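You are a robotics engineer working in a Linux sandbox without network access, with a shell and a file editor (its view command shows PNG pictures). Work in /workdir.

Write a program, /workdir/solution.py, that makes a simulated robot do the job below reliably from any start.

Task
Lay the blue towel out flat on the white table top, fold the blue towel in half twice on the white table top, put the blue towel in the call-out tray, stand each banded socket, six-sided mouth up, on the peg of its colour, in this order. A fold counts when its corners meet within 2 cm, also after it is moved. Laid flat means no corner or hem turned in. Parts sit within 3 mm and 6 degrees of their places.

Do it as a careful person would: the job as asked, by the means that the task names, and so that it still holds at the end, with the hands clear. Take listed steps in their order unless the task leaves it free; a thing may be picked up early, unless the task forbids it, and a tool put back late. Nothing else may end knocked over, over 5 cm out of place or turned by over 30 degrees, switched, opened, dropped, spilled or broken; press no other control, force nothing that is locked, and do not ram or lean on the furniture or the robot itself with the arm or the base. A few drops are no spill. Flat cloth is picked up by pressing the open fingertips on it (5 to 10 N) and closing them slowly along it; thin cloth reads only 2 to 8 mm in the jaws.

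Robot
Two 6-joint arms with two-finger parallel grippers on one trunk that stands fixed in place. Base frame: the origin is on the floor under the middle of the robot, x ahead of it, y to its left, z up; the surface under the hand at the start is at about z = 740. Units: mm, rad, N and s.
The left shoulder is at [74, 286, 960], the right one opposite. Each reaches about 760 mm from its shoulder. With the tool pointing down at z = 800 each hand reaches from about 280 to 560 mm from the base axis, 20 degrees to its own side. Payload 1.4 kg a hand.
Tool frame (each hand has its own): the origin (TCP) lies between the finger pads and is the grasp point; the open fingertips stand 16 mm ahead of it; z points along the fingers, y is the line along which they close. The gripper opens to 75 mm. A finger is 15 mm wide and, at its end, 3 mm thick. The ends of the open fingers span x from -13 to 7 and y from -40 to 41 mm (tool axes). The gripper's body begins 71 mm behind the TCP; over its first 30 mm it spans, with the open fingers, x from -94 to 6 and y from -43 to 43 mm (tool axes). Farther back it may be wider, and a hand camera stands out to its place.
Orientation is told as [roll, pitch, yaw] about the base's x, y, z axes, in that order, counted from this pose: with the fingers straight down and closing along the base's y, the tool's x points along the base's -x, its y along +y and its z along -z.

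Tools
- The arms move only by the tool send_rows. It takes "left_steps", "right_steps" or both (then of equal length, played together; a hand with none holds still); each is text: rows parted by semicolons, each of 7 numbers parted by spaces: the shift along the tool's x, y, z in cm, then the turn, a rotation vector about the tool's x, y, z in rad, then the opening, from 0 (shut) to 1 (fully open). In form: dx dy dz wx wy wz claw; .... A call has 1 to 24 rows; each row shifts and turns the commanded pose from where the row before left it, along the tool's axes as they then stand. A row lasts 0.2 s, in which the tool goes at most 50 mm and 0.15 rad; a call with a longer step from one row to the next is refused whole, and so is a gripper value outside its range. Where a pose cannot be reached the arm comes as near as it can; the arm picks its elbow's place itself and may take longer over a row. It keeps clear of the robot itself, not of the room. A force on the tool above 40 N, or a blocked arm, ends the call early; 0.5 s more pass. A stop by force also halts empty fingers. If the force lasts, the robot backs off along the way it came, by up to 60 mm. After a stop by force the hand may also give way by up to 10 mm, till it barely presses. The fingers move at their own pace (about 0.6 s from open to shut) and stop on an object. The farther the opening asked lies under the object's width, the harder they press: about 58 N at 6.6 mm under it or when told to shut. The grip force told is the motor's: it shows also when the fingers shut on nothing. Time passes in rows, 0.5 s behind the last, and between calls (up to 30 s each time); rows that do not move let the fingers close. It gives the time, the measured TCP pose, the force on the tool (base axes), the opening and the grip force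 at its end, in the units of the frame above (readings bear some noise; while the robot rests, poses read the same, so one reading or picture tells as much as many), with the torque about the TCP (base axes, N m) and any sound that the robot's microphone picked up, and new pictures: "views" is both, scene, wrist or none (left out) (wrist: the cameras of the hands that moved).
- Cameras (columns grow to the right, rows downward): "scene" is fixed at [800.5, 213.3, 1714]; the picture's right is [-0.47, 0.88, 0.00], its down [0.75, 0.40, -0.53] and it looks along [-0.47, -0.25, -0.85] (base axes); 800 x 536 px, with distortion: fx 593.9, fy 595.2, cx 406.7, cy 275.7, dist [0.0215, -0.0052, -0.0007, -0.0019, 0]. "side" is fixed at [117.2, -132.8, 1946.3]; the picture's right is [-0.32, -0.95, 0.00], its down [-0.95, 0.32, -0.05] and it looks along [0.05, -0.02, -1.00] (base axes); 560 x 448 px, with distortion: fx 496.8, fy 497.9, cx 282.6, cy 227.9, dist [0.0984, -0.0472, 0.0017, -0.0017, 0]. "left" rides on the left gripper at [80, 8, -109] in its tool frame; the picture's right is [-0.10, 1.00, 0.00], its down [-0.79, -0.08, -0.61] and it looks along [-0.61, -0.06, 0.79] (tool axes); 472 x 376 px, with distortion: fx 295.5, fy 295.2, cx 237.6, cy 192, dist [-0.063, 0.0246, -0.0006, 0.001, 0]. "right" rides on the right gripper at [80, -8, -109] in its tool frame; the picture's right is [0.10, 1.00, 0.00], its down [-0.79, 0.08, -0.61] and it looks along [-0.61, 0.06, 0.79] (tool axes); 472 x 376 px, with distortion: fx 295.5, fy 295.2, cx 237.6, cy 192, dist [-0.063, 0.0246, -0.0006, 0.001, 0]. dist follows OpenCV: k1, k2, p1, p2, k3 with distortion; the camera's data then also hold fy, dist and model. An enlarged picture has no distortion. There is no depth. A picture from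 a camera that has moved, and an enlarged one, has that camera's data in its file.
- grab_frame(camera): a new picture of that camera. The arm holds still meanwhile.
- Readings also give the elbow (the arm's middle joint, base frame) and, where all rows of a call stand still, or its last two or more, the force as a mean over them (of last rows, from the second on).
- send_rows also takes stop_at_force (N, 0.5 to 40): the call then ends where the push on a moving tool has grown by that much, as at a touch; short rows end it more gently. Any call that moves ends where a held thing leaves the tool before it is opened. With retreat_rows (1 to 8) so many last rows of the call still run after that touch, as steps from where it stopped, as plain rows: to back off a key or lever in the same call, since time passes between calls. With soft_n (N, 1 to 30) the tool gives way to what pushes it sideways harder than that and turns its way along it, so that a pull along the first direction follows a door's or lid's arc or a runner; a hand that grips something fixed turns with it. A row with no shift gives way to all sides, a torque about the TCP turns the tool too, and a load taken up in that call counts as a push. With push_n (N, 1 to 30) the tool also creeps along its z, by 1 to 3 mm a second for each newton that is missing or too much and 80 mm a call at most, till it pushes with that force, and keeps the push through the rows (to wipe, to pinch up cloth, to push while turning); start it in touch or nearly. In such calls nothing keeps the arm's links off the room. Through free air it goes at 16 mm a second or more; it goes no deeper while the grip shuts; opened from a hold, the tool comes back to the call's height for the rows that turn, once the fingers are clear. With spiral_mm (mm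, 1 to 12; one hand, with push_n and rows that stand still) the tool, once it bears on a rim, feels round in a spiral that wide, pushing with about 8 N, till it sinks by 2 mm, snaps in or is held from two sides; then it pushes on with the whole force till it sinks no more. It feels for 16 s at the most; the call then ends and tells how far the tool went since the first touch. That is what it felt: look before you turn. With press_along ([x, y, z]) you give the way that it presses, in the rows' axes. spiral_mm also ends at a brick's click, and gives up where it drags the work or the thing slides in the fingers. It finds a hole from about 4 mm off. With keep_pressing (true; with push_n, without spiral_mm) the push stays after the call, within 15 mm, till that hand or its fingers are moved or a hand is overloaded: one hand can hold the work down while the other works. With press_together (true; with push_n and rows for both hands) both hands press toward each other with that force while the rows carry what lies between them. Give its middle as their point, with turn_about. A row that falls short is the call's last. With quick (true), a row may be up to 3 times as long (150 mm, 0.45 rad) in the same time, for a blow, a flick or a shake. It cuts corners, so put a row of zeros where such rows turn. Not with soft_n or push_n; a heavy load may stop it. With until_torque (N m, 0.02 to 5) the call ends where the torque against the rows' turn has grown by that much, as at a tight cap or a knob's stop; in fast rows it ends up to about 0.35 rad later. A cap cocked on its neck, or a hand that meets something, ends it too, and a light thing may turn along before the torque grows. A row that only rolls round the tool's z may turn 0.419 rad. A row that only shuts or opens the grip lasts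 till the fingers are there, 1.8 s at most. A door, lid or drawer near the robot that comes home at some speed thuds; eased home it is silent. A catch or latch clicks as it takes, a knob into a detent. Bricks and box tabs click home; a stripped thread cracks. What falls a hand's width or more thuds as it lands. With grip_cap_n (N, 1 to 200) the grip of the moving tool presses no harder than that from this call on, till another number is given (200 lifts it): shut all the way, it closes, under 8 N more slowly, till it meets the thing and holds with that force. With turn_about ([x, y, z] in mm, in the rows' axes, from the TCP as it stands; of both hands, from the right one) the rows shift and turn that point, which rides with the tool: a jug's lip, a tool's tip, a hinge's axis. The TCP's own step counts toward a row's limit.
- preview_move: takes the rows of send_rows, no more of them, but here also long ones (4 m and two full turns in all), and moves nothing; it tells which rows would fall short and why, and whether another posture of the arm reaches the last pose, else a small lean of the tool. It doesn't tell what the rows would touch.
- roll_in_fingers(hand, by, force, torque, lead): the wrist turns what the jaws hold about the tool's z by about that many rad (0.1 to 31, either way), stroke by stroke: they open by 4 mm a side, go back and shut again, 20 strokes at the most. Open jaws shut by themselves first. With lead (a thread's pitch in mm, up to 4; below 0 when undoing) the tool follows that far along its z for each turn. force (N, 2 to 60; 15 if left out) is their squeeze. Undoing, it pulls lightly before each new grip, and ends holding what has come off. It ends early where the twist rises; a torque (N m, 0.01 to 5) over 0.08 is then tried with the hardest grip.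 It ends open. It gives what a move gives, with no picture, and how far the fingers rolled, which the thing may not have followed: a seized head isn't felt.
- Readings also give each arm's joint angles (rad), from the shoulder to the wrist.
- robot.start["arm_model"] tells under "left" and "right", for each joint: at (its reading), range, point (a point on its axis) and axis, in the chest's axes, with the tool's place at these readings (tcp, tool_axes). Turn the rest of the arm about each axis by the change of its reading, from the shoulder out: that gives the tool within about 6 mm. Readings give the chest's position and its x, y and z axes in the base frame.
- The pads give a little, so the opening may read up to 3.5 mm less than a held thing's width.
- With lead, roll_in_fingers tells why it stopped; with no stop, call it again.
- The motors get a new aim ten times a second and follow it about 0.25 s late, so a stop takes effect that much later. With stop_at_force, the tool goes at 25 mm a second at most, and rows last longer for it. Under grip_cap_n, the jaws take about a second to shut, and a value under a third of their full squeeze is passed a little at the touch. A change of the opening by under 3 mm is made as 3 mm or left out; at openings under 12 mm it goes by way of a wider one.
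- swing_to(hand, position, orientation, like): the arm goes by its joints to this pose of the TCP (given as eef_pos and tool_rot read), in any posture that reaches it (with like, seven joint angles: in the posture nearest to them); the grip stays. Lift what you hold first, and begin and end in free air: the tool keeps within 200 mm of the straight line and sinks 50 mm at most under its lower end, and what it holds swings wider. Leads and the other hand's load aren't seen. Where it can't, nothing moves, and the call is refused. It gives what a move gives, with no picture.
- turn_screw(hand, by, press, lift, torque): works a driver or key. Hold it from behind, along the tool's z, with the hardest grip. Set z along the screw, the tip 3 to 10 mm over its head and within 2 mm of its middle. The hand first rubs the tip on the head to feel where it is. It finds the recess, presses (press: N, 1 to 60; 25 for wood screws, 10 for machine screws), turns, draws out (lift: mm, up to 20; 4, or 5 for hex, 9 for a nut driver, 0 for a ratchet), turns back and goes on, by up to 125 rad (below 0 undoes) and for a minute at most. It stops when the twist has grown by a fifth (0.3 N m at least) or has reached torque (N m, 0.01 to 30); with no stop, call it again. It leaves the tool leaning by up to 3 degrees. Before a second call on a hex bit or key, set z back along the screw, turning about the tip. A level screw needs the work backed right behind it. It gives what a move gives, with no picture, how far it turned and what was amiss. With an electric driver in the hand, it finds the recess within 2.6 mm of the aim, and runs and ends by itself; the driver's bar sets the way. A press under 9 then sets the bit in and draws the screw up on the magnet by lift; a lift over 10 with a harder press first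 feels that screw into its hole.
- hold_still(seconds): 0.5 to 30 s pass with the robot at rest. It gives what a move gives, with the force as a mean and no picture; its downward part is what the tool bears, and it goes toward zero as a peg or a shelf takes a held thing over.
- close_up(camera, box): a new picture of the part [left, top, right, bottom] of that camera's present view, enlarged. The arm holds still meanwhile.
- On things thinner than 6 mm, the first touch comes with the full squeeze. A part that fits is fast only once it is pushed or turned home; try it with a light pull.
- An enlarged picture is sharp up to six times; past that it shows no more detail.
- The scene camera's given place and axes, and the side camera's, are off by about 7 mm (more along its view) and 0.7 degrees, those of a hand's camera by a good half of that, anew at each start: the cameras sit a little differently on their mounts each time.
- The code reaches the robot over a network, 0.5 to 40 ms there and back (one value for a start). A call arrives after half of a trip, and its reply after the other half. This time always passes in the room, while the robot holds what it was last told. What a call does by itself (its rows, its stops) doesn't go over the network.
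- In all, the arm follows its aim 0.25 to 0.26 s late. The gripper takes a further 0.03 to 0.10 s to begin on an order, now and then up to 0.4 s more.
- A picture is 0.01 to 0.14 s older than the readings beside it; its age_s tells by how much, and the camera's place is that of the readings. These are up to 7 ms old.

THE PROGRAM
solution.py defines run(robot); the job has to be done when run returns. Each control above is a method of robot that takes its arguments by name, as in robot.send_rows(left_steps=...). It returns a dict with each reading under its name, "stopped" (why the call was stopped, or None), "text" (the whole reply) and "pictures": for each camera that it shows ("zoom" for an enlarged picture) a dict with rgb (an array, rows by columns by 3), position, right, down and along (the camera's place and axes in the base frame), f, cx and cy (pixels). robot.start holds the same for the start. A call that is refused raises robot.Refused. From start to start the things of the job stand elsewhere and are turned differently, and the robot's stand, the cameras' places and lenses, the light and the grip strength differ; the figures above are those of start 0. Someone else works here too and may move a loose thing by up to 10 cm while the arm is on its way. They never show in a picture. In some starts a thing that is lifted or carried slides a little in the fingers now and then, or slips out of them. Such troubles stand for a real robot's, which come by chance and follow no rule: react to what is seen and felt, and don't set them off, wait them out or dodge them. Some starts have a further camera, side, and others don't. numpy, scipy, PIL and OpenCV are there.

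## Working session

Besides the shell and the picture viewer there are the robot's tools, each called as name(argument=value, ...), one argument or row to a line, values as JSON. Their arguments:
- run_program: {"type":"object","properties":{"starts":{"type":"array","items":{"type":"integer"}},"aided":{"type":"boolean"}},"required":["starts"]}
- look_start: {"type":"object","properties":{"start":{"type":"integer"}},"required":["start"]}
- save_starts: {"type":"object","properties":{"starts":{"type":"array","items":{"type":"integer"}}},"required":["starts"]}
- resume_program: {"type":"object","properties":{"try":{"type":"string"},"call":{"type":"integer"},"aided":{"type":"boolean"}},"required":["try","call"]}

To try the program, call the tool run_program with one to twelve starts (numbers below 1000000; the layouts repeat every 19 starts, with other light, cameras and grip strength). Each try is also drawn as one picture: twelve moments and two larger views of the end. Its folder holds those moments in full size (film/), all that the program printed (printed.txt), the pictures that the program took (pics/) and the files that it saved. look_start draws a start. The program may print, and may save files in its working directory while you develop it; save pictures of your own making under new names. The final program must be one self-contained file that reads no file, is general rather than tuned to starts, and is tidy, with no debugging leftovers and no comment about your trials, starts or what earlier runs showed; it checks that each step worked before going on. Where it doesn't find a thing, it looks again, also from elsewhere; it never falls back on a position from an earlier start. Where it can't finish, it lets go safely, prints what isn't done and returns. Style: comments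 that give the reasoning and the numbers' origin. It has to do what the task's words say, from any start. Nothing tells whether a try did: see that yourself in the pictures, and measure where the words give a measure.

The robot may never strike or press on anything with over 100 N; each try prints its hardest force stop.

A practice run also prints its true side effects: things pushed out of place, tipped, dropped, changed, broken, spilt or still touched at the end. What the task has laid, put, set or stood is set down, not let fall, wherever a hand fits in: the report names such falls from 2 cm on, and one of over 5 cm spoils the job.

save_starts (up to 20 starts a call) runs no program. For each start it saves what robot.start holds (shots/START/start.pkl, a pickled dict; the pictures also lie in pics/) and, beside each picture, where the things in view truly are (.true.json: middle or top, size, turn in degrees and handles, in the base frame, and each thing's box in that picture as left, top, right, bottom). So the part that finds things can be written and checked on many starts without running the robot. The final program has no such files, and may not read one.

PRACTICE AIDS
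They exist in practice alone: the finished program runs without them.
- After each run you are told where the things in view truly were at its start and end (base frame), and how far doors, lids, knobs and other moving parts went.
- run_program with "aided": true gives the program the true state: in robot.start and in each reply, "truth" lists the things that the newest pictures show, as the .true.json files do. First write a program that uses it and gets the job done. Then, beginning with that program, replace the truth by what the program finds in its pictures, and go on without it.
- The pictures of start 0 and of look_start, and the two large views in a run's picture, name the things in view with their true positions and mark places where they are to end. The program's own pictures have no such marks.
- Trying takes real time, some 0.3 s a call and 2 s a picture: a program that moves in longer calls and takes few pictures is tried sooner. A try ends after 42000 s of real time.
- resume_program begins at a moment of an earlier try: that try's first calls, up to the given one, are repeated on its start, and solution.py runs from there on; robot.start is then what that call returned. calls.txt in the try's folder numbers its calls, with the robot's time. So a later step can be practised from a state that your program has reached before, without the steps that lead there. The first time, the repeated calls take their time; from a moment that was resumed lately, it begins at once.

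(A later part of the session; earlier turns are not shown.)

View /workdir/tmp/a.png

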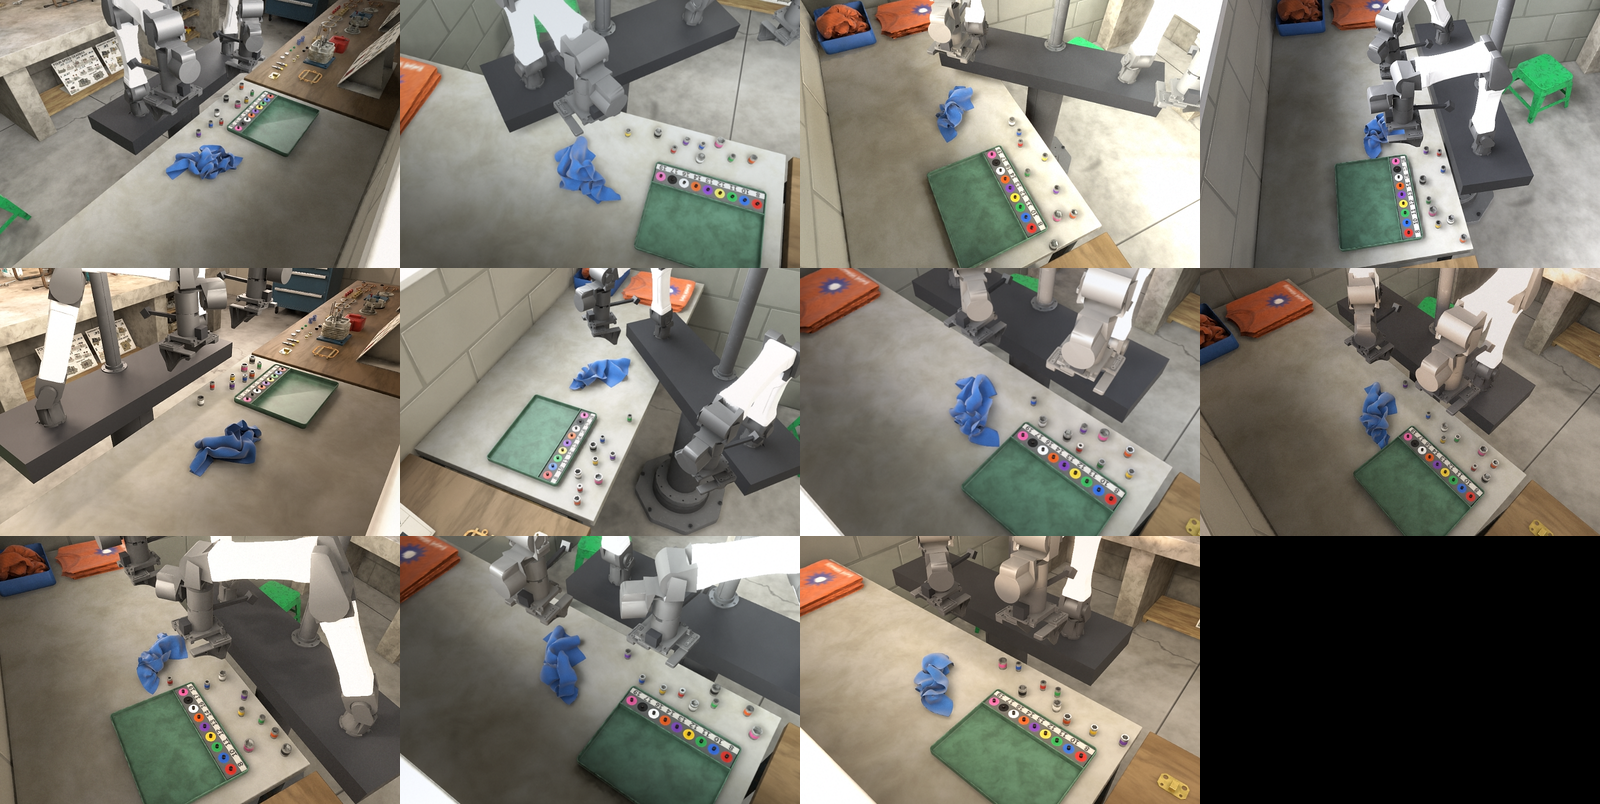

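View /workdir/tmp/b.png

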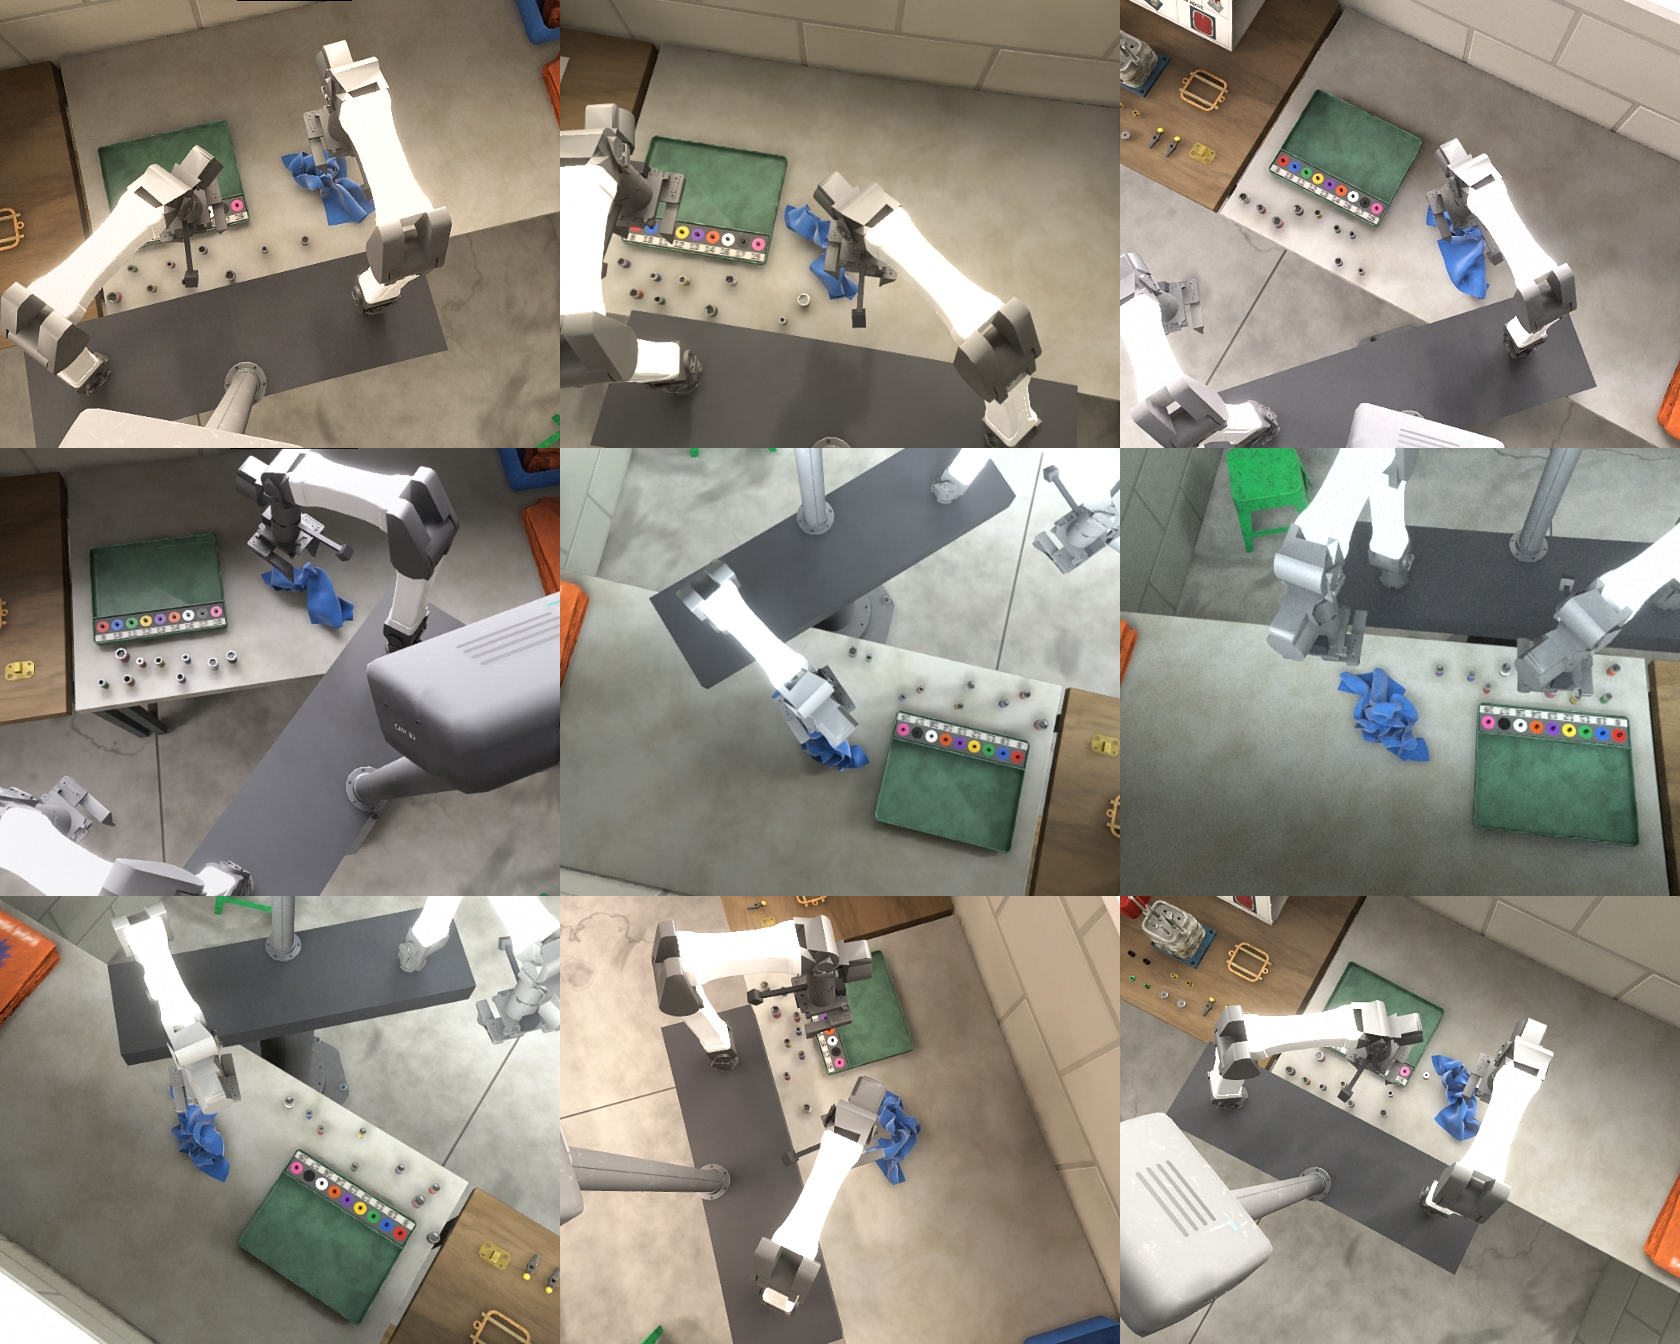

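```bash
mkdir -p /workdir/dev && cd /workdir
cat > dev/kin.py <<'EOF'
import numpy as np
from scipy.spatial.transform import Rotation as Rot

R_DOWN = np.diag([-1.0, 1.0, -1.0])
def rot(v): return Rot.from_rotvec(np.asarray(v, float)).as_matrix()
def rotvec(R): return Rot.from_matrix(R).as_rotvec()
def tool_axes(rpy): return Rot.from_euler('xyz', rpy).as_matrix() @ R_DOWN
def tool_rpy(R): return Rot.from_matrix(R @ R_DOWN.T).as_euler('xyz')
def aim(yaw, lean=0.0, roll=0.0):
    """fingers lean by `lean` from straight down toward heading yaw; roll about own axis (positive = ccw from above)"""
    return rot([0, 0, yaw]) @ rot([0, -lean, 0]) @ rot([0, 0, roll]) @ R_DOWN

BASE = {'left': np.array([60., 300., 960.]), 'right': np.array([60., -300., 960.])}
L_UP, L_FORE, BEND, L_WR = 264.0, 252.24, 0.2402, 74.0
TCP_OFF = np.array([43.6, 0, 166.5])
LO = np.array([-2.58, -1.535, 0.035, -1.535, -1.535, -2.059])
HI = np.array([2.58, 2.059, 3.054, 1.535, 1.535, 2.059])
def ik(hand, p, R):
    w = np.asarray(p, float) - R @ TCP_OFF - BASE[hand]
    q1 = np.arctan2(w[1], w[0])
    e = np.array([np.cos(q1), np.sin(q1), 0]); n = np.array([-e[1], e[0], 0])
    z = R[:, 2]
    side = np.arcsin(np.clip(z @ n, -1, 1))
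    pitch = np.arctan2(z @ e, z[2]) % (2 * np.pi)
    r = w @ e - 20 - L_WR * np.sin(pitch); h = w[2] - L_WR * np.cos(pitch)
    d = np.hypot(r, h)
    c = (d * d - L_UP ** 2 - L_FORE ** 2) / (2 * L_UP * L_FORE)
    if abs(c) > 1: return None
    b = np.arccos(c)
    q2 = np.arctan2(r, h) - np.arctan2(L_FORE * np.sin(b), L_UP + L_FORE * np.cos(b))
    q3 = b + BEND
    q4 = pitch - q2 - q3
    x0 = e * np.cos(pitch) - np.array([0, 0, 1.]) * np.sin(pitch)
    y0 = np.cross(z, x0)
    q6 = np.arctan2(R[:, 0] @ y0, R[:, 0] @ x0)
    return np.array([q1, q2, q3, q4, side, q6])
def margin(hand, p, R):
    q = ik(hand, p, R)
    if q is None: return -1
    return min((q - LO).min(), (HI - q).min(), q[2] - BEND)
EOF
cd dev; python3 -c "
from kin import *
import pickle
for i in (0,3,4):
  s=pickle.load(open(f'../shots/{i}/start.pkl','rb'))
  for h in ('left','right'):
    print(np.round(ik(h,s[h+'_eef_pos'],tool_axes(s[h+'_tool_rot'])),3), s[h+'_joint angles'])
for z in (750,800,900,1000,1100,1200):
  print(z,[(l,[ (min(x),max(x)) if x else None for x in [[r for r in range(100,900,5) if margin('right',[60+r,-300,z],aim(0,np.radians(l)))>0.05]]][0]) for l in (0,15,30,45,60,75,90)])
"

```

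```text
[-0.807  0.373  1.47   1.295  0.004 -0.805] [0.806, 0.374, 0.0, 1.471, 1.293, 1.574, 0.805]
[-0.081  0.309  1.557  1.274  0.004 -0.084] [-0.08, 0.311, 0.0, 1.557, 1.272, 1.567, -0.084]
[0.34  0.104 1.823 1.216 0.008 0.34 ] [-0.34, 0.105, 0.0, 1.824, 1.215, 1.578, -0.339]
[0.197 0.121 1.588 1.43  0.004 0.197] [0.197, 0.124, 0.0, 1.587, 1.431, 1.567, 0.197]
[0.389 0.124 1.606 1.416 0.006 0.384] [-0.389, 0.127, 0.0, 1.606, 1.415, 1.576, -0.384]
[ 0.928  0.615  1.108  1.415 -0.003  0.926] [0.927, 0.616, 0.0, 1.105, 1.415, 1.573, 0.925]
750 [(0, (100, 490)), (15, (135, 555)), (30, (200, 615)), (45, (260, 675)), (60, (335, 715)), (75, (480, 745)), (90, (600, 745))]
800 [(0, (100, 485)), (15, (100, 545)), (30, (175, 610)), (45, (250, 670)), (60, (305, 720)), (75, (435, 750)), (90, (580, 760))]
900 [(0, (100, 445)), (15, (100, 520)), (30, (100, 585)), (45, (120, 655)), (60, (185, 710)), (75, (330, 755)), (90, (485, 775))]
1000 [(0, (120, 330)), (15, (100, 460)), (30, (100, 540)), (45, (100, 615)), (60, (125, 680)), (75, (200, 735)), (90, (315, 765))]
1100 [(0, None), (15, None), (30, (145, 455)), (45, (100, 545)), (60, (125, 625)), (75, (150, 695)), (90, (195, 740))]
1200 [(0, None), (15, None), (30, None), (45, (195, 420)), (60, (125, 535)), (75, (150, 625)), (90, (170, 690))]
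```

```bash
cd /workdir && cat > dev/probe1.py <<'EOF'
import time
def fmt(a, n=1): return np.array2string(np.round(np.asarray(a, float), n), separator=',', suppress_small=True)
class Arm:
    def __init__(s, robot, hand):
        s.robot, s.hand = robot, hand
        s.p = np.array(robot.start[hand + '_eef_pos']); s.R = tool_axes(robot.start[hand + '_tool_rot']); s.g = 1.0
    def go(s, p, R=None, g=None, step=40, hold=0, **kw):
        R = s.R if R is None else R; g = s.g if g is None else g
        p = np.asarray(p, float)
        w = rotvec(s.R.T @ R)
        n = max(1, int(np.ceil(max(np.linalg.norm(p - s.p) / step, np.linalg.norm(w) / 0.13))))
        rows = []; Rp = s.R
        for i in range(1, n + 1):
            Ri = s.R @ rot(w * i / n)
            d = Rp.T @ (p - s.p) / n / 10
            rows.append(' '.join('%.5f' % v for v in (*d, *(w / n), g))); Rp = Ri
        rows += ['0 0 0 0 0 0 %.3f' % g] * hold
        t = time.time()
        r = s.robot.send_rows(**{s.hand + '_steps': ';'.join(rows)}, **kw)
        s.p, s.R, s.g = p, R, g
        h = s.hand
        print(h, 'n', n, 'cmd', fmt(p), 'err', fmt(np.array(r[h + '_eef_pos']) - p), 'rot', fmt(np.degrees(rotvec(tool_axes(r[h + '_tool_rot']) @ R.T))), 'F', r[h + '_force'], 'clk', r['clock'], 'real %.1f' % (time.time() - t), r['stopped'])
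        return r
def run(robot):
    L, Rr = Arm(robot, 'left'), Arm(robot, 'right')
    r = Rr.go([350, -300, 950], aim(0)); print(r['text']); print(r.keys())
    r = Rr.go(Rr.p); r = Rr.go(Rr.p); r = Rr.go(Rr.p, hold=3)
    for d in (1, 1, 1, 1, 2, 2, 4, -1, -1, -1, -1, -2, -2, -4):
        Rr.go(Rr.p + [0, d, 0])
    for d in (1, 1, 1, 1, 2, 2, 4, -1, -1, -1, -1, -2, -2, -4):
        Rr.go(Rr.p + [0, 0, d])
    for d in (1, 1, 1, 1, 2, 2, 4, -1, -1, -1, -1, -2, -2, -4):
        Rr.go(Rr.p + [d, 0, 0])
    r = L.go([330, 380, 900], aim(0), views='both')
    r = L.go([340, 380, 800], aim(0), views='wrist')
    t = time.time(); z = robot.close_up(camera='left', box=[158, 90, 316, 216]); print(time.time() - t, z['text'], {k: v for k, v in z['pictures']['zoom'].items() if k != 'rgb'}, z['pictures']['zoom']['rgb'].shape)
    r = L.go([247, 384, 810], aim(0), views='wrist')
    z = robot.close_up(camera='left', box=[158, 90, 316, 216])
    t = time.time(); z = robot.close_up(camera='scene', box=[230, 170, 400, 330]); print(time.time() - t, z['pictures']['zoom']['rgb'].shape)
    z = robot.close_up(camera='scene', box=[300, 270, 560, 500]); print(z['pictures']['zoom']['rgb'].shape)
    z = robot.close_up(camera='scene', box=[0, 0, 800, 536]); print(z['pictures']['zoom']['rgb'].shape)
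    z = robot.close_up(camera='side', box=[200, 150, 350, 340]); print(z['pictures']['zoom']['rgb'].shape)
    r = L.go([330, 380, 900], aim(0), g=0, views='wrist')
    print(r['text']); print(r.get('truth'))
    t = time.time(); r = robot.hold_still(seconds=10); print(time.time() - t)
EOF
cat dev/kin.py dev/probe1.py > solution.py
```

```text
(no output)
```

run_program(
  starts=[2],
  aided=true,
)

```text
start 2: the program ran to its end; ended at 51 s after 57 calls; force stops 0; side effects: none; picture: runs/002_start2/film.png
truly, at the start (base frame, mm): blue towel middle [380.0, 92.0, 767.0], its own corners [[462.0, 195.0, 753.0], [400.0, 82.0, 741.0], [299.0, -4.0, 742.0], [324.0, 102.0, 741.0]], 16% lying open; white table top top [500.0, -170.0, 740.0], turned 90.0 degrees; call-out tray top [479.0, 380.0, 744.0], turned -90.0 degrees; red banded socket middle [196.0, 151.0, 755.0], turned 7.0 degrees; blue banded socket middle [246.0, 448.0, 755.0], turned 126.0 degrees; green banded socket middle [198.0, 424.0, 755.0], turned -66.0 degrees; yellow banded socket middle [247.0, 384.0, 755.0], turned -179.0 degrees; purple banded socket middle [266.0, 524.0, 755.0], turned -11.0 degrees; orange banded socket middle [204.0, 477.0, 755.0], turned -163.0 degrees; white banded socket middle [264.0, 282.0, 755.0], turned -129.0 degrees; black banded socket middle [192.0, 309.0, 755.0], turned 75.0 degrees; pink banded socket middle [246.0, 113.0, 755.0], turned -145.0 degrees; call-out tray middle [445.0, 380.0, 754.0], turned -90.0 degrees
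truly, at the end (base frame, mm): blue towel middle [380.0, 92.0, 767.0], its own corners [[462.0, 195.0, 753.0], [400.0, 82.0, 741.0], [299.0, -4.0, 742.0], [324.0, 102.0, 741.0]], 16% lying open; white table top top [500.0, -170.0, 740.0], turned 90.0 degrees; call-out tray top [479.0, 380.0, 744.0], turned -90.0 degrees; red banded socket middle [196.0, 151.0, 755.0], turned 7.0 degrees; blue banded socket middle [246.0, 448.0, 755.0], turned 126.0 degrees; green banded socket middle [198.0, 424.0, 755.0], turned -66.0 degrees; yellow banded socket middle [247.0, 384.0, 755.0], turned -179.0 degrees; purple banded socket middle [266.0, 524.0, 755.0], turned -11.0 degrees; orange banded socket middle [204.0, 477.0, 755.0], turned -163.0 degrees; white banded socket middle [264.0, 282.0, 755.0], turned -129.0 degrees; black banded socket middle [192.0, 309.0, 755.0], turned 75.0 degrees; pink banded socket middle [246.0, 113.0, 755.0], turned -145.0 degrees; call-out tray middle [445.0, 380.0, 754.0], turned -90.0 degrees
-0.257]
left_elbow: [140.0, 321.1, 1216.0]
right_eef_pos: [349.7, -301.3, 949.7]
right_tool_rot: [-0.003, 0.004, 0.0]
right_force: [2.2, -0.5, -0.1]
right_wrist_torque: [-0.03, 0.0, 0.01]
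right_opening: 75.0
right_gripper_force: 0.0
right_joint angles: [-0.002, 0.243, 0.0, 1.672, 1.23, 1.574, -0.003]
right_elbow: [143.9, -300.0, 1216.1]
left joints allow a turn about the tool's z of: [1.745, -2.443]
chest position: [0.1, 0.0, 960.0]
chest axes: [[1.0, 0.0, 0.0], [0.0, 1.0, 0.0], [0.0, 0.0, 1.0]]
[{'name': 'blue towel', 'centre': [380.0, 92.0, 767.0], 'corners': [[259.0, 58.0, 741.0], [293.0, -5.0, 741.0], [465.0, 147.0, 767.0], [444.0, 198.0, 748.0]], 'top_z': 828.0, 'own_corners': [[462.0, 195.0, 753.0], [400.0, 82.0, 741.0], [299.0, -4.0, 742.0], [324.0, 102.0, 741.0]], 'lies_open': 0.16}, {'name': 'white table top', 'top': [500.0, -170.0, 740.0], 'size': [1520.0, 670.0], 'yaw': 90.0}, {'name': 'call-out tray', 'top': [479.0, 380.0, 744.0], 'size': [316.0, 190.0], 'yaw': -90.0}, {'name': 'red banded socket', 'centre': [196.0, 151.0, 755.0], 'size': [17.0, 17.0, 30.0], 'yaw': 7.0, 'tilt': 0, 'foot_top_z': [740.0, 770.0]}, {'name': 'blue banded socket', 'centre': [246.0, 448.0, 755.0], 'size': [17.0, 17.0, 30.0], 'yaw': 126.0, 'tilt': 0, 'foot_top_z': [740.0, 770.0]}, {'name': 'green banded socket', 'centre': [198.0, 424.0, 755.0], 'size': [17.0, 17.0, 30.0], 'yaw': -66.0, 'tilt': 0, 'foot_top_z': [740.0, 770.0]}, {'name': 'yellow banded socket', 'centre': [247.0, 384.0, 755.0], 'size': [18.0, 18.0, 30.0], 'yaw': -179.0, 'tilt': 0, 'foot_top_z': [740.0, 770.0]}, {'name': 'purple banded socket', 'centre': [266.0, 524.0, 755.0], 'size': [19.0, 19.0, 30.0], 'yaw': -11.0, 'tilt': 0, 'foot_top_z': [740.0, 770.0]}, {'name': 'orange banded socket', 'centre': [204.0, 477.0, 755.0], 'size': [21.0, 21.0, 30.0], 'yaw': -163.0, 'tilt': 0, 'foot_top_z': [740.0, 770.0]}, {'name': 'white banded socket', 'centre': [264.0, 282.0, 755.0], 'size': [23.0, 23.0, 30.0], 'yaw':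 -129.0, 'tilt': 0, 'foot_top_z': [740.0, 770.0]}, {'name': 'black banded socket', 'centre': [192.0, 309.0, 755.0], 'size': [24.0, 24.0, 30.0], 'yaw': 75.0, 'tilt': 0, 'foot_top_z': [740.0, 770.0]}, {'name': 'pink banded socket', 'centre': [246.0, 113.0, 755.0], 'size': [27.0, 27.0, 30.0], 'yaw': -145.0, 'tilt': 0, 'foot_top_z': [740.0, 770.0]}, {'name': 'call-out tray', 'centre': [445.0, 380.0, 754.0], 'size': [330.0, 270.0, 28.0], 'yaw': -90.0, 'tilt': 0, 'foot_top_z': [740.0, 768.0]}]
5.924772024154663
```

```bash
cd /workdir; ls runs/002_start2 runs/002_start2/*/; grep -v "^\[{" runs/002_start2/printed.txt | cut -c1-200 | head -100; head -5 runs/002_start2/calls.txt | cut -c1-300
```

```text
runs/002_start2:
calls.txt
film
film.png
pics
printed.txt
solution.py

runs/002_start2/film/:
00_0s.png
01_6s.png
02_11s.png
03_11s.png
04_16s.png
05_21s.png
06_26s.png
07_31s.png
08_37s.png
09_37s.png
10_51s.png
11_51s.png

runs/002_start2/pics/:
000_left.json
000_left.png
000_right.json
000_right.png
000_scene.json
000_scene.png
000_side.json
000_side.png
053_left.json
053_left.png
053_scene.json
053_scene.png
054_left.json
054_left.png
055_zoom.json
055_zoom.png
056_left.json
056_left.png
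057_zoom.json
057_zoom.png
058_zoom.json
058_zoom.png
059_zoom.json
059_zoom.png
060_zoom.json
060_zoom.png
061_zoom.json
061_zoom.png
062_left.json
062_left.png
right n 8 cmd [ 350.,-300., 950.] err [ 1. ,-1.7,-0.2] rot [-0.2, 0. , 0. ] F [-4.9, -0.5, -1.0] clk 2.2 real 1.5 None
clock: 2.2
left_eef_pos: [280.8, 372.0, 1019.2]
left_tool_rot: [0.002, 0.002, 0.005]
left_force: [-0.9, -0.3, 0.1]
left_wrist_torque: [0.03, 0.02, 0.02]
left_opening: 75.0
left_gripper_force: 0.1
left_joint angles: [-0.265, 0.019, 0.0, 1.649, 1.473, 1.573, -0.26]
left_elbow: [84.1, 306.9, 1224.1]
right_eef_pos: [351.0, -301.7, 949.8]
right_tool_rot: [-0.004, 0.0, 0.0]
right_force: [-4.9, -0.5, -1.0]
right_wrist_torque: [-0.04, -0.01, -0.04]
right_opening: 75.0
right_gripper_force: 0.1
right_joint angles: [-0.003, 0.244, 0.0, 1.67, 1.227, 1.574, -0.003]
right_elbow: [143.9, -300.0, 1216.0]
right joints allow a turn about the tool's z of: [2.094, -2.094]
chest position: [0.1, 0.0, 960.0]
chest axes: [[1.0, 0.0, 0.0], [0.0, 1.0, 0.0], [0.0, 0.0, 1.0]]
dict_keys(['stopped', 'text', 'clock', 'left_eef_pos', 'left_tool_rot', 'left_force', 'left_wrist_torque', 'left_opening', 'left_gripper_force', 'left_joint angles', 'left_elbow', 'right_eef_pos', 'ri
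right n 1 cmd [ 350.,-300., 950.] err [ 1.5,-2.2, 0.2] rot [-0.2,-0.1,-0.1] F [-2.4, -0.6, -1.4] clk 2.9 real 0.5 None
right n 1 cmd [ 350.,-300., 950.] err [ 1.5,-2.1, 0.2] rot [-0.2,-0.1,-0.1] F [-1.6, 0.6, -1.3] clk 3.6 real 0.5 None
right n 1 cmd [ 350.,-300., 950.] err [ 1.5,-2.1, 0.2] rot [-0.2,-0.1,-0.1] F [-2.5, 0.4, -0.9] clk 5.0 real 0.8 None
right n 1 cmd [ 350.,-299., 950.] err [ 1.2,-2.7,-0.2] rot [-0.2,-0.1,-0. ] F [-2.3, -0.4, -0.6] clk 5.7 real 0.5 None
right n 1 cmd [ 350.,-298., 950.] err [ 1. ,-2.5, 0.2] rot [-0.2,-0.1, 0.1] F [1.1, -0.8, 1.2] clk 6.4 real 0.7 None
right n 1 cmd [ 350.,-297., 950.] err [ 0.5,-2. ,-0.3] rot [-0.2,-0. , 0.2] F [0.9, -0.6, 0.0] clk 7.1 real 0.5 None
right n 1 cmd [ 350.,-296., 950.] err [-0.3,-1.9,-0.4] rot [-0.2, 0.1, 0.2] F [1.4, -0.9, -1.4] clk 7.9 real 0.5 None
right n 1 cmd [ 350.,-294., 950.] err [ 0.1,-1.7,-0.1] rot [-0.2,-0. , 0.2] F [1.4, -0.7, 0.4] clk 8.6 real 0.5 None
right n 1 cmd [ 350.,-292., 950.] err [ 0. ,-1.7,-0.3] rot [-0.2,-0. , 0.2] F [-1.7, -0.2, -1.1] clk 9.3 real 0.5 None
right n 1 cmd [ 350.,-288., 950.] err [ 0. ,-2.1, 0.3] rot [-0.2,-0. , 0.2] F [-2.0, -0.4, -0.9] clk 10.0 real 0.5 None
right n 1 cmd [ 350.,-289., 950.] err [ 0. ,-1.1, 0.3] rot [-0.2,-0. , 0.2] F [0.5, -0.3, -1.6] clk 10.8 real 0.5 None
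right n 1 cmd [ 350.,-290., 950.] err [ 0.6,-1.3, 0.5] rot [-0.2,-0.1,-0. ] F [0.2, 0.0, 0.0] clk 11.5 real 0.7 None
right n 1 cmd [ 350.,-291., 950.] err [ 0.4,-0.8, 0.4] rot [-0.2, 0. , 0. ] F [1.4, 0.8, 0.9] clk 12.2 real 0.6 None
right n 1 cmd [ 350.,-292., 950.] err [-0.1,-1. ,-0.3] rot [-0.2, 0.1, 0. ] F [-3.2, 0.3, -2.4] clk 12.9 real 0.5 None
right n 1 cmd [ 350.,-294., 950.] err [-0.2,-0.5,-0.1] rot [-0.2, 0.1, 0. ] F [1.5, 0.2, 0.4] clk 13.7 real 0.5 None
right n 1 cmd [ 350.,-296., 950.] err [-0.5,-0.5,-0.4] rot [-0.2, 0.1, 0. ] F [1.6, -0.3, 0.6] clk 14.4 real 0.5 None
right n 1 cmd [ 350.,-300., 950.] err [-0.4,-0.5,-0.3] rot [-0.2, 0.1, 0. ] F [1.8, 0.4, -0.7] clk 15.1 real 0.6 None
right n 1 cmd [ 350.,-300., 951.] err [-0.4,-1.3,-1. ] rot [-0.2, 0.1, 0. ] F [0.0, -0.7, -0.7] clk 15.8 real 0.6 None
right n 1 cmd [ 350.,-300., 952.] err [-0.3,-1. ,-0.8] rot [-0.2, 0.1, 0. ] F [0.0, 0.0, -1.4] clk 16.6 real 0.7 None
right n 1 cmd [ 350.,-300., 953.] err [-0.2,-0.9,-0.7] rot [-0.2, 0.1, 0.1] F [-0.3, 1.0, -0.6] clk 17.3 real 0.5 None
right n 1 cmd [ 350.,-300., 954.] err [-0.1,-0.9,-1.7] rot [-0.2,-0. , 0.1] F [-0.8, 0.8, -2.0] clk 18.0 real 0.5 None
right n 1 cmd [ 350.,-300., 956.] err [ 0.5,-1.9,-1.2] rot [-0.2, 0.1, 0. ] F [-2.1, 0.2, -2.0] clk 18.8 real 0.5 None
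right n 1 cmd [ 350.,-300., 958.] err [ 0.1,-1.7,-2. ] rot [-0.2, 0.1, 0. ] F [-0.5, 0.1, -1.8] clk 19.5 real 0.5 None
right n 1 cmd [ 350.,-300., 962.] err [ 0.8,-1.2,-0.9] rot [-0.2,-0. , 0.1] F [-1.8, 1.1, -0.8] clk 20.2 real 0.5 None
right n 1 cmd [ 350.,-300., 961.] err [ 0.8,-1.7, 0. ] rot [-0.2,-0.1,-0. ] F [1.6, 0.1, -0.2] clk 20.9 real 0.5 None
right n 1 cmd [ 350.,-300., 960.] err [ 0.4,-1.6, 0.5] rot [-0.2,-0. , 0.1] F [0.3, 0.2, 0.5] clk 21.7 real 0.7 None
right n 1 cmd [ 350.,-300., 959.] err [ 0. ,-1.4, 0.6] rot [-0.2, 0.1, 0.1] F [0.5, 0.6, 1.6] clk 22.4 real 0.5 None
right n 1 cmd [ 350.,-300., 958.] err [-0.5,-1.1, 0.3] rot [-0.2, 0.2, 0.1] F [-1.8, 0.4, -0.7] clk 23.1 real 0.4 None
right n 1 cmd [ 350.,-300., 956.] err [-0.5,-1.4, 0.6] rot [-0.2, 0.1, 0.1] F [1.4, -0.6, 1.1] clk 23.8 real 0.5 None
right n 1 cmd [ 350.,-300., 954.] err [-0.5,-0.6, 0.2] rot [-0.2, 0.1, 0.1] F [1.3, -0.2, 0.9] clk 24.6 real 0.5 None
right n 1 cmd [ 350.,-300., 950.] err [-0.4,-1.1, 1.3] rot [-0.2,-0. , 0.1] F [0.6, 0.1, 1.0] clk 25.3 real 0.6 None
right n 1 cmd [ 351.,-300., 950.] err [-0.9,-1.4, 0. ] rot [-0.2, 0.2, 0. ] F [-4.2, 0.7, -1.4] clk 26.0 real 0.5 None
right n 1 cmd [ 352.,-300., 950.] err [-0.5,-1.1, 0.5] rot [-0.2, 0.1, 0.1] F [-1.7, 0.1, -0.8] clk 26.8 real 0.7 None
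right n 1 cmd [ 353.,-300., 950.] err [ 0. ,-1.1,-0.2] rot [-0.2, 0.1, 0.1] F [-2.6, 0.0, -0.4] clk 27.5 real 0.5 None
right n 1 cmd [ 354.,-300., 950.] err [-0.2,-1.6,-0.4] rot [-0.2, 0.1, 0. ] F [-3.5, 0.3, -0.5] clk 28.2 real 0.5 None
right n 1 cmd [ 356.,-300., 950.] err [-0.4,-1.3,-0.2] rot [-0.2,-0. , 0.1] F [-2.5, 0.7, -0.4] clk 28.9 real 0.5 None
right n 1 cmd [ 358.,-300., 950.] err [-0.2,-1.1,-0.2] rot [-0.2,-0.1, 0.1] F [-3.2, 0.0, -0.4] clk 29.6 real 0.5 None
right n 1 cmd [ 362.,-300., 950.] err [-0.3,-0.9,-0.3] rot [-0.2,-0.1, 0.1] F [-2.5, 0.3, -1.3] clk 30.4 real 0.5 None
right n 1 cmd [ 361.,-300., 950.] err [ 0.8,-0.9,-0.3] rot [-0.2,-0.1, 0.1] F [-3.2, -0.1, -1.0] clk 31.1 real 0.5 None
right n 1 cmd [ 360.,-300., 950.] err [ 0.6,-1. ,-0.6] rot [-0.2,-0. , 0.1] F [2.1, -0.1, 0.4] clk 31.8 real 0.8 None
right n 1 cmd [ 359.,-300., 950.] err [ 0.6,-1. , 0. ] rot [-0.2,-0. , 0.1] F [1.9, -0.6, 0.2] clk 32.5 real 0.5 None
right n 1 cmd [ 358.,-300., 950.] err [ 0.4,-1.2,-0.3] rot [-0.2, 0.1, 0. ] F [1.7, 0.2, -0.2] clk 33.3 real 0.5 None
right n 1 cmd [ 356.,-300., 950.] err [-0.7,-1. ,-0.6] rot [-0.2, 0.3, 0.1] F [2.6, 0.2, 0.8] clk 34.0 real 0.5 None
right n 1 cmd [ 354.,-300., 950.] err [-0.2,-1. ,-0.1] rot [-0.2, 0.2, 0.1] F [6.1, -0.1, 0.3] clk 34.7 real 0.5 None
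right n 1 cmd [ 350.,-300., 950.] err [ 0.1,-1.3,-0.2] rot [-0.2, 0.1, 0. ] F [5.5, 1.1, 0.9] clk 35.5 real 0.6 None
left n 4 cmd [330.,380.,900.] err [-1.6, 1. , 0.6] rot [0.1,0. ,0.1] F [-0.8, -0.9, 1.1] clk 36.8 real 1.8 None
left n 3 cmd [340.,380.,800.] err [-1.1, 0.7, 0.1] rot [0.1,0. ,0. ] F [0.3, -0.8, 0.8] clk 37.9 real 1.1 None
0.34011292457580566 2.95 times; it has an f, cx and cy of its own {'position': array([256.3, 388. , 908. ]), 'right': array([0.0956, 0.9954, 0.0011]), 'down': array([ 0.7874, -0.0763,  0.6116]), 'alon
left n 3 cmd [247.,384.,810.] err [ 0.6, 1. ,-0.7] rot [0.1,0.2,0.2] F [2.7, 0.5, -1.2] clk 39.1 real 1.1 None
0.6305010318756104 (538, 800, 3)
(538, 800, 3)
(538, 800, 3)
(445, 560, 3)
left n 4 cmd [330.,380.,900.] err [ 0. , 1. ,-0.2] rot [-0. ,-0.2,-0.2] F [-4.4, -0.2, -1.4] clk 40.5 real 1.2 None
clock: 40.5
left_eef_pos: [330.0, 381.0, 899.8]
left_tool_rot: [0.0, -0.003, -0.004]
left_force: [-4.4, -0.2, -1.4]
left_wrist_torque: [-0.03, -0.03, -0.02]
left_opening: 0.0
left_gripper_force: 42.7
left_joint angles: [-0.253, 0.241, 0.0, 1.876, 1.021, 1.569, -0.257]
left_elbow: [140.0, 321.1, 1216.0]
right_eef_pos: [349.7, -301.3, 949.7]
right_tool_rot: [-0.003, 0.004, 0.0]
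right_force: [2.2, -0.5, -0.1]
right_wrist_torque: [-0.03, 0.0, 0.01]
right_opening: 75.0
right_gripper_force: 0.0
right_joint angles: [-0.002, 0.243, 0.0, 1.672, 1.23, 1.574, -0.003]
right_elbow: [143.9, -300.0, 1216.1]
left joints allow a turn about the tool's z of: [1.745, -2.443]
chest position: [0.1, 0.0, 960.0]
chest axes: [[1.0, 0.0, 0.0], [0.0, 1.0, 0.0], [0.0, 0.0, 1.0]]
5.924772024154663
1 2.2 s send_rows
2 2.9 s send_rows
3 3.6 s send_rows
4 5.0 s send_rows
5 5.7 s send_rows
```

```bash
cd /workdir; cat > dev/m.py <<'EOF'
#!/usr/bin/env python3
"""montage: m.py out cols width files..."""
import sys, os
from PIL import Image, ImageDraw
out, cols, w = sys.argv[1], int(sys.argv[2]), int(sys.argv[3])
ims = [(f, Image.open(f).convert('RGB')) for f in sys.argv[4:]]
ims = [(f, i.resize((w, int(i.height * w / i.width)), Image.LANCZOS)) for f, i in ims]
rows = [ims[k:k + cols] for k in range(0, len(ims), cols)]
H = [max(i.height for _, i in r) for r in rows]
W = Image.new('RGB', (w * cols, sum(H))); d = ImageDraw.Draw(W); y = 0
for r, h in zip(rows, H):
    for k, (f, i) in enumerate(r):
        W.paste(i, (k * w, y)); t = os.path.basename(f)[:-4]
        d.rectangle([k * w, y, k * w + 6 * len(t) + 4, y + 11], fill=(0, 0, 0)); d.text((k * w + 2, y), t, fill=(255, 255, 0))
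    y += h
W.save(out)
EOF
chmod +x dev/m.py; cd runs/002_start2/pics; ../../../dev/m.py /workdir/tmp/a.png 3 520 053_left.png 054_left.png 055_zoom.png 056_left.png 057_zoom.png 062_left.png 058_zoom.png 059_zoom.png 061_zoom.png; cat 055_zoom.json 058_zoom.json
```

```text
{"position": [256.3, 388.0, 908.0], "right": [0.0956, 0.9954, 0.0011], "down": [0.7874, -0.0763, 0.6116], "along": [0.609, -0.0576, -0.7912], "f": 872.8, "cx": 238.1, "cy": 304.9, "age_s": 0.022}{"position": [575.5, 807.9, 1457.3], "right": [-0.8861, 0.4634, 0.0], "down": [0.3352, 0.6409, -0.6906], "along": [-0.32, -0.6119, -0.7233], "f": 2091.4, "cx": 707.8, "cy": 354.9, "age_s": 0.02}
```

View /workdir/tmp/a.png

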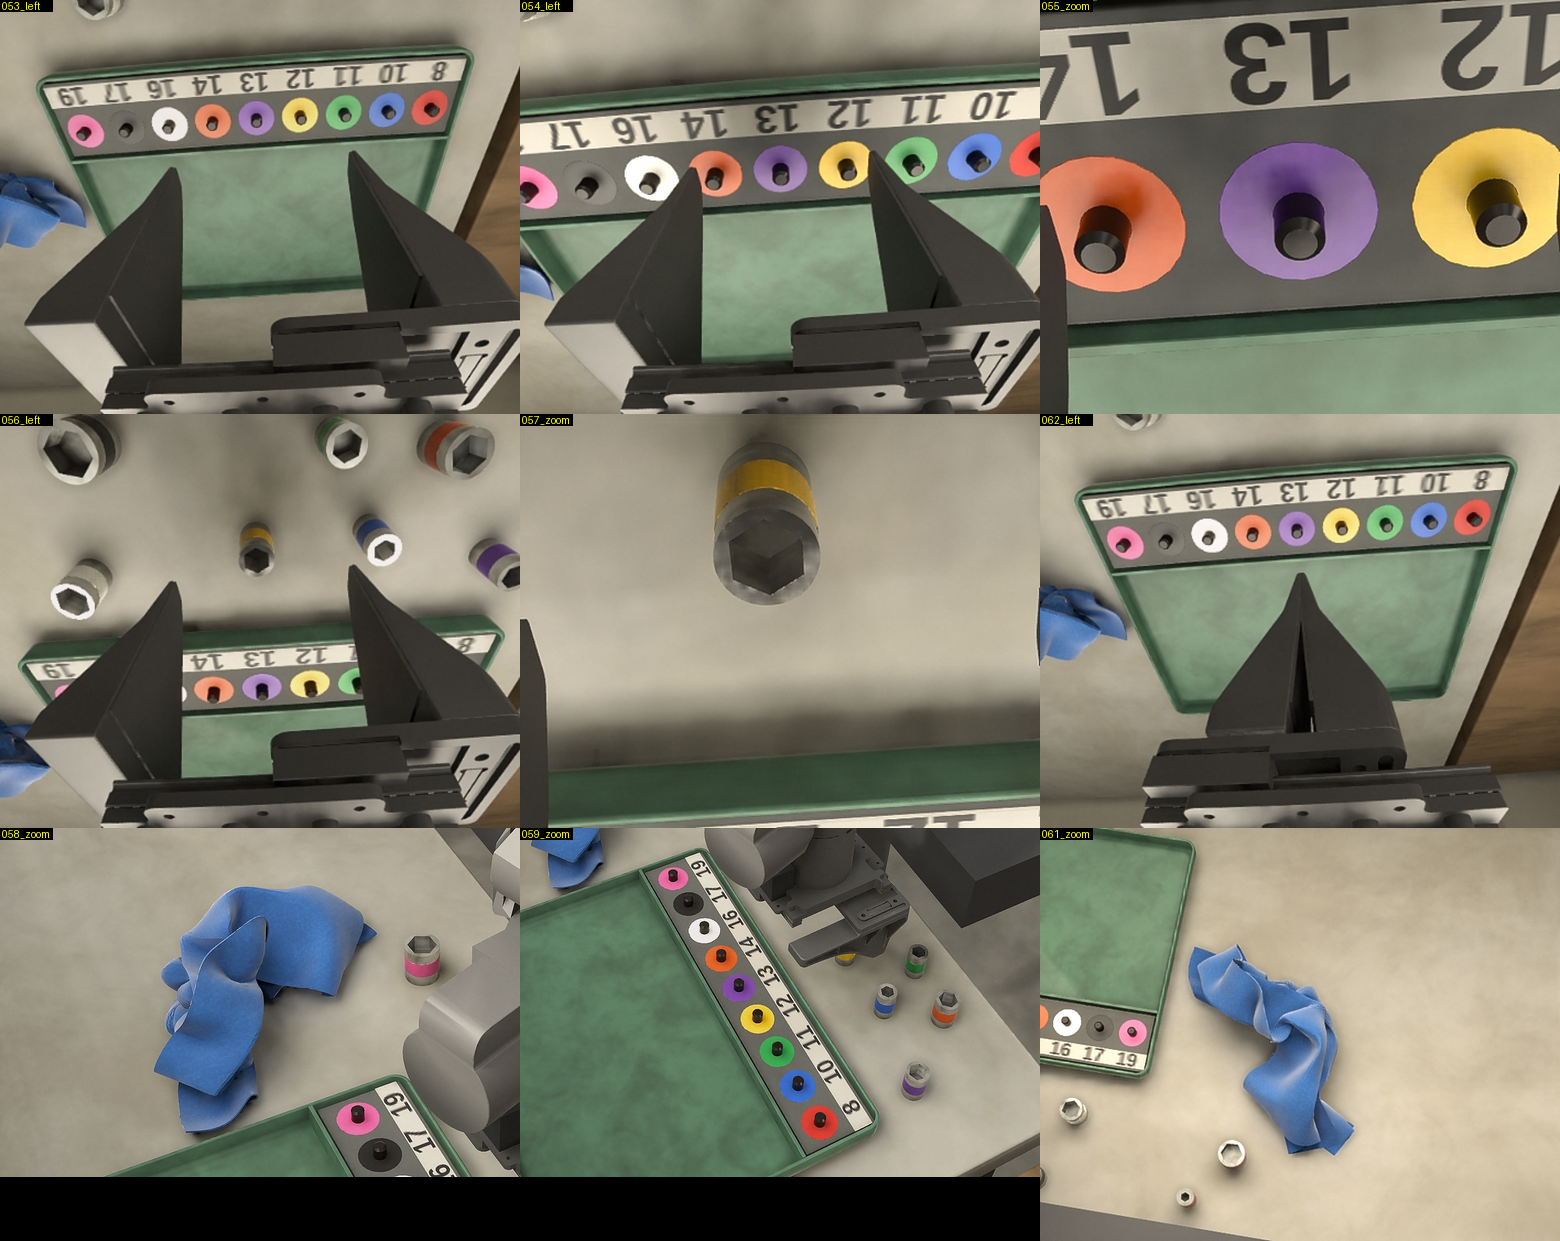

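```bash
cd /workdir
cat > dev/lib0.py <<'EOF'
import time, cv2
def fmt(a, n=1): return np.array2string(np.round(np.asarray(a, float), n), separator=',', suppress_small=True)
class Bot:
    def __init__(s, robot):
        s.robot = robot; s.r = robot.start; s.truth = robot.start.get('truth')
        s.g = {h: (1.0 if robot.start[h + '_opening'] > 70 else 0.0 if robot.start[h+'_gripper_force']>5 else robot.start[h + '_opening'] / 75) for h in ('left', 'right')}
        s.n = 0
    def p(s, h): return np.array(s.r[h + '_eef_pos'])
    def R(s, h): return tool_axes(s.r[h + '_tool_rot'])
    def note(s, r):
        s.n += 1
        if 'left_eef_pos' in r: s.r = r
        if r.get('truth'): s.truth = r['truth']
        return r
    def go(s, step=40, hold=0, tag='', **kw):
        paths = {h: kw.pop(h) for h in ('left', 'right') if h in kw}
        paths = {h: (w if isinstance(w, list) else [w]) for h, w in paths.items()}
        cur = {h: (s.p(h), s.R(h), s.g[h]) for h in paths}
        rows = {h: [] for h in paths}
        for k in range(max(len(w) for w in paths.values())):
            tgt = {}
            for h, w in paths.items():
                t = tuple(w[min(k, len(w) - 1)]) + (None, None)
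                tgt[h] = tuple(c if v is None else v for v, c in zip(t[:3], cur[h]))
                if margin(h, tgt[h][0], tgt[h][1]) < 0: print('   UNREACHABLE', h, fmt(tgt[h][0]))
            n = max(1, *[int(np.ceil(max(np.linalg.norm(np.asarray(tgt[h][0]) - cur[h][0]) / step, np.linalg.norm(rotvec(cur[h][1].T @ tgt[h][1])) / 0.13))) for h in paths])
            for h in paths:
                p0, R0, g0 = cur[h]; p1, R1, g1 = tgt[h]; p1 = np.asarray(p1, float)
                w = rotvec(R0.T @ R1)
                for i in range(n):
                    d = (R0 @ rot(w * i / n)).T @ (p1 - p0) / n / 10
                    rows[h].append(' '.join('%.5f' % v for v in (*d, *(w / n), g1)))
                cur[h] = (p1, R1, g1)
        for h in paths:
            s.g[h] = cur[h][2]; rows[h] += ['0 0 0 0 0 0 %.3f' % s.g[h]] * hold
        return s.send(rows, tag, **kw)
    def send(s, rows, tag='', **kw):
        N = len(next(iter(rows.values()))); views = kw.pop('views', None); t = time.time()
        for a in range(0, N, 24):
            k2 = dict(kw)
            if views and a + 24 >= N: k2['views'] = views
            r = s.note(s.robot.send_rows(**{h + '_steps': ';'.join(v[a:a + 24]) for h, v in rows.items()}, **k2))
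            if r['stopped']: break
        print(s.n, tag, ' | '.join('%s %s F%s o%.1f g%.0f' % (h[0], fmt(s.p(h)), fmt(r[h + '_force']), r[h + '_opening'], r[h + '_gripper_force']) for h in rows), 'clk', r['clock'], 'real %.1f' % (time.time() - t), r['stopped'] or '')
        return r
    def grip(s, h, gs, tag='grip', **kw):
        s.g[h] = gs[-1]
        return s.send({h: ['0 0 0 0 0 0 %.3f' % g for g in gs]}, tag, **kw)
    def zoom(s, cam, p, size):
        c = s.robot.start['pictures'][cam] if cam in s.robot.start.get('pictures', {}) else s.note(s.robot.grab_frame(camera=cam))['pictures'][cam]
        d = np.asarray(p, float) - c['position']; z = d @ c['along']
        u, v = c['cx'] + c['f'] * (d @ c['right']) / z, c['cy'] + c['f'] * (d @ c['down']) / z
        H, W = c['rgb'].shape[:2]; hh = min(c['f'] * size / 2 / z, H / 2); hw = hh * W / H
        u = np.clip(u, hw, W - hw); v = np.clip(v, hh, H - hh)
        r = s.note(s.robot.close_up(camera=cam, box=[int(u - hw), int(v - hh), int(u + hw), int(v + hh)]))
        return r['pictures']['zoom']
    def towel(s):
        for t in s.truth or []:
            if t['name'] == 'blue towel':
                print('   towel', t['own_corners'], t['lies_open'], t['top_z']); return np.array(t['own_corners'])
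EOF
cat > dev/probe2.py <<'EOF'
def run(robot):
    b = Bot(robot)
    c = b.towel()
    b.go(left=([300, 450, 950], aim(0)), right=([300, -200, 950], aim(0)), views='both')
    tip = np.array([305., 5, 740])
    b.go(right=[(tip + [0, 0, 120], aim(0.6), 0.5)], views='wrist')
    b.go(right=[(tip + [0, 0, 35], aim(0.6), 0.5)], views='wrist')
    r = b.grip('right', [0.5] * 10, push_n=7, views='wrist'); print(r['text'][:300])
    r = b.grip('right', list(np.linspace(0.5, 0, 10)) + [0, 0], push_n=7, views='wrist')
    b.go(right=(b.p('right') + [0, 0, 60],), views='both'); b.towel()
    b.go(right=([370, 0, 950], aim(0.6, 0.3)), views='both'); b.towel()
    b.go(right=([400, 0, 1220], aim(0.6, 1.3)), views='both'); b.towel()
    b.note(robot.hold_still(seconds=2))
    b.zoom('scene', [400, 0, 1000], 600); b.towel()
    b.go(left=([380, 330, 1000], aim(-1.2, 0.9)), views='both'); b.towel()
    b.go(left=([300, 450, 950], aim(0)), right=([500, 0, 1220], aim(0.6, 1.3)))
    b.go(right=[([520, 0, 1130], aim(0.6, 1.0)), ([450, -150, 900], aim(0.3, 0.3)), ([400, -300, 770], aim(0))], step=25, views='both'); b.towel()
    b.zoom('scene', [450, -100, 750], 500); b.zoom('side', [450, -100, 750], 500)
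    b.go(right=([400, -400, 765], aim(0)), step=25)
    b.grip('right', [0.5])
    b.go(right=([300, -450, 950], aim(0)), views='both'); b.towel()
    b.zoom('scene', [450, -200, 750], 500); b.zoom('side', [450, -200, 750], 500)
EOF
cat dev/kin.py dev/lib0.py dev/probe2.py > solution.py
```

```text
(no output)
```

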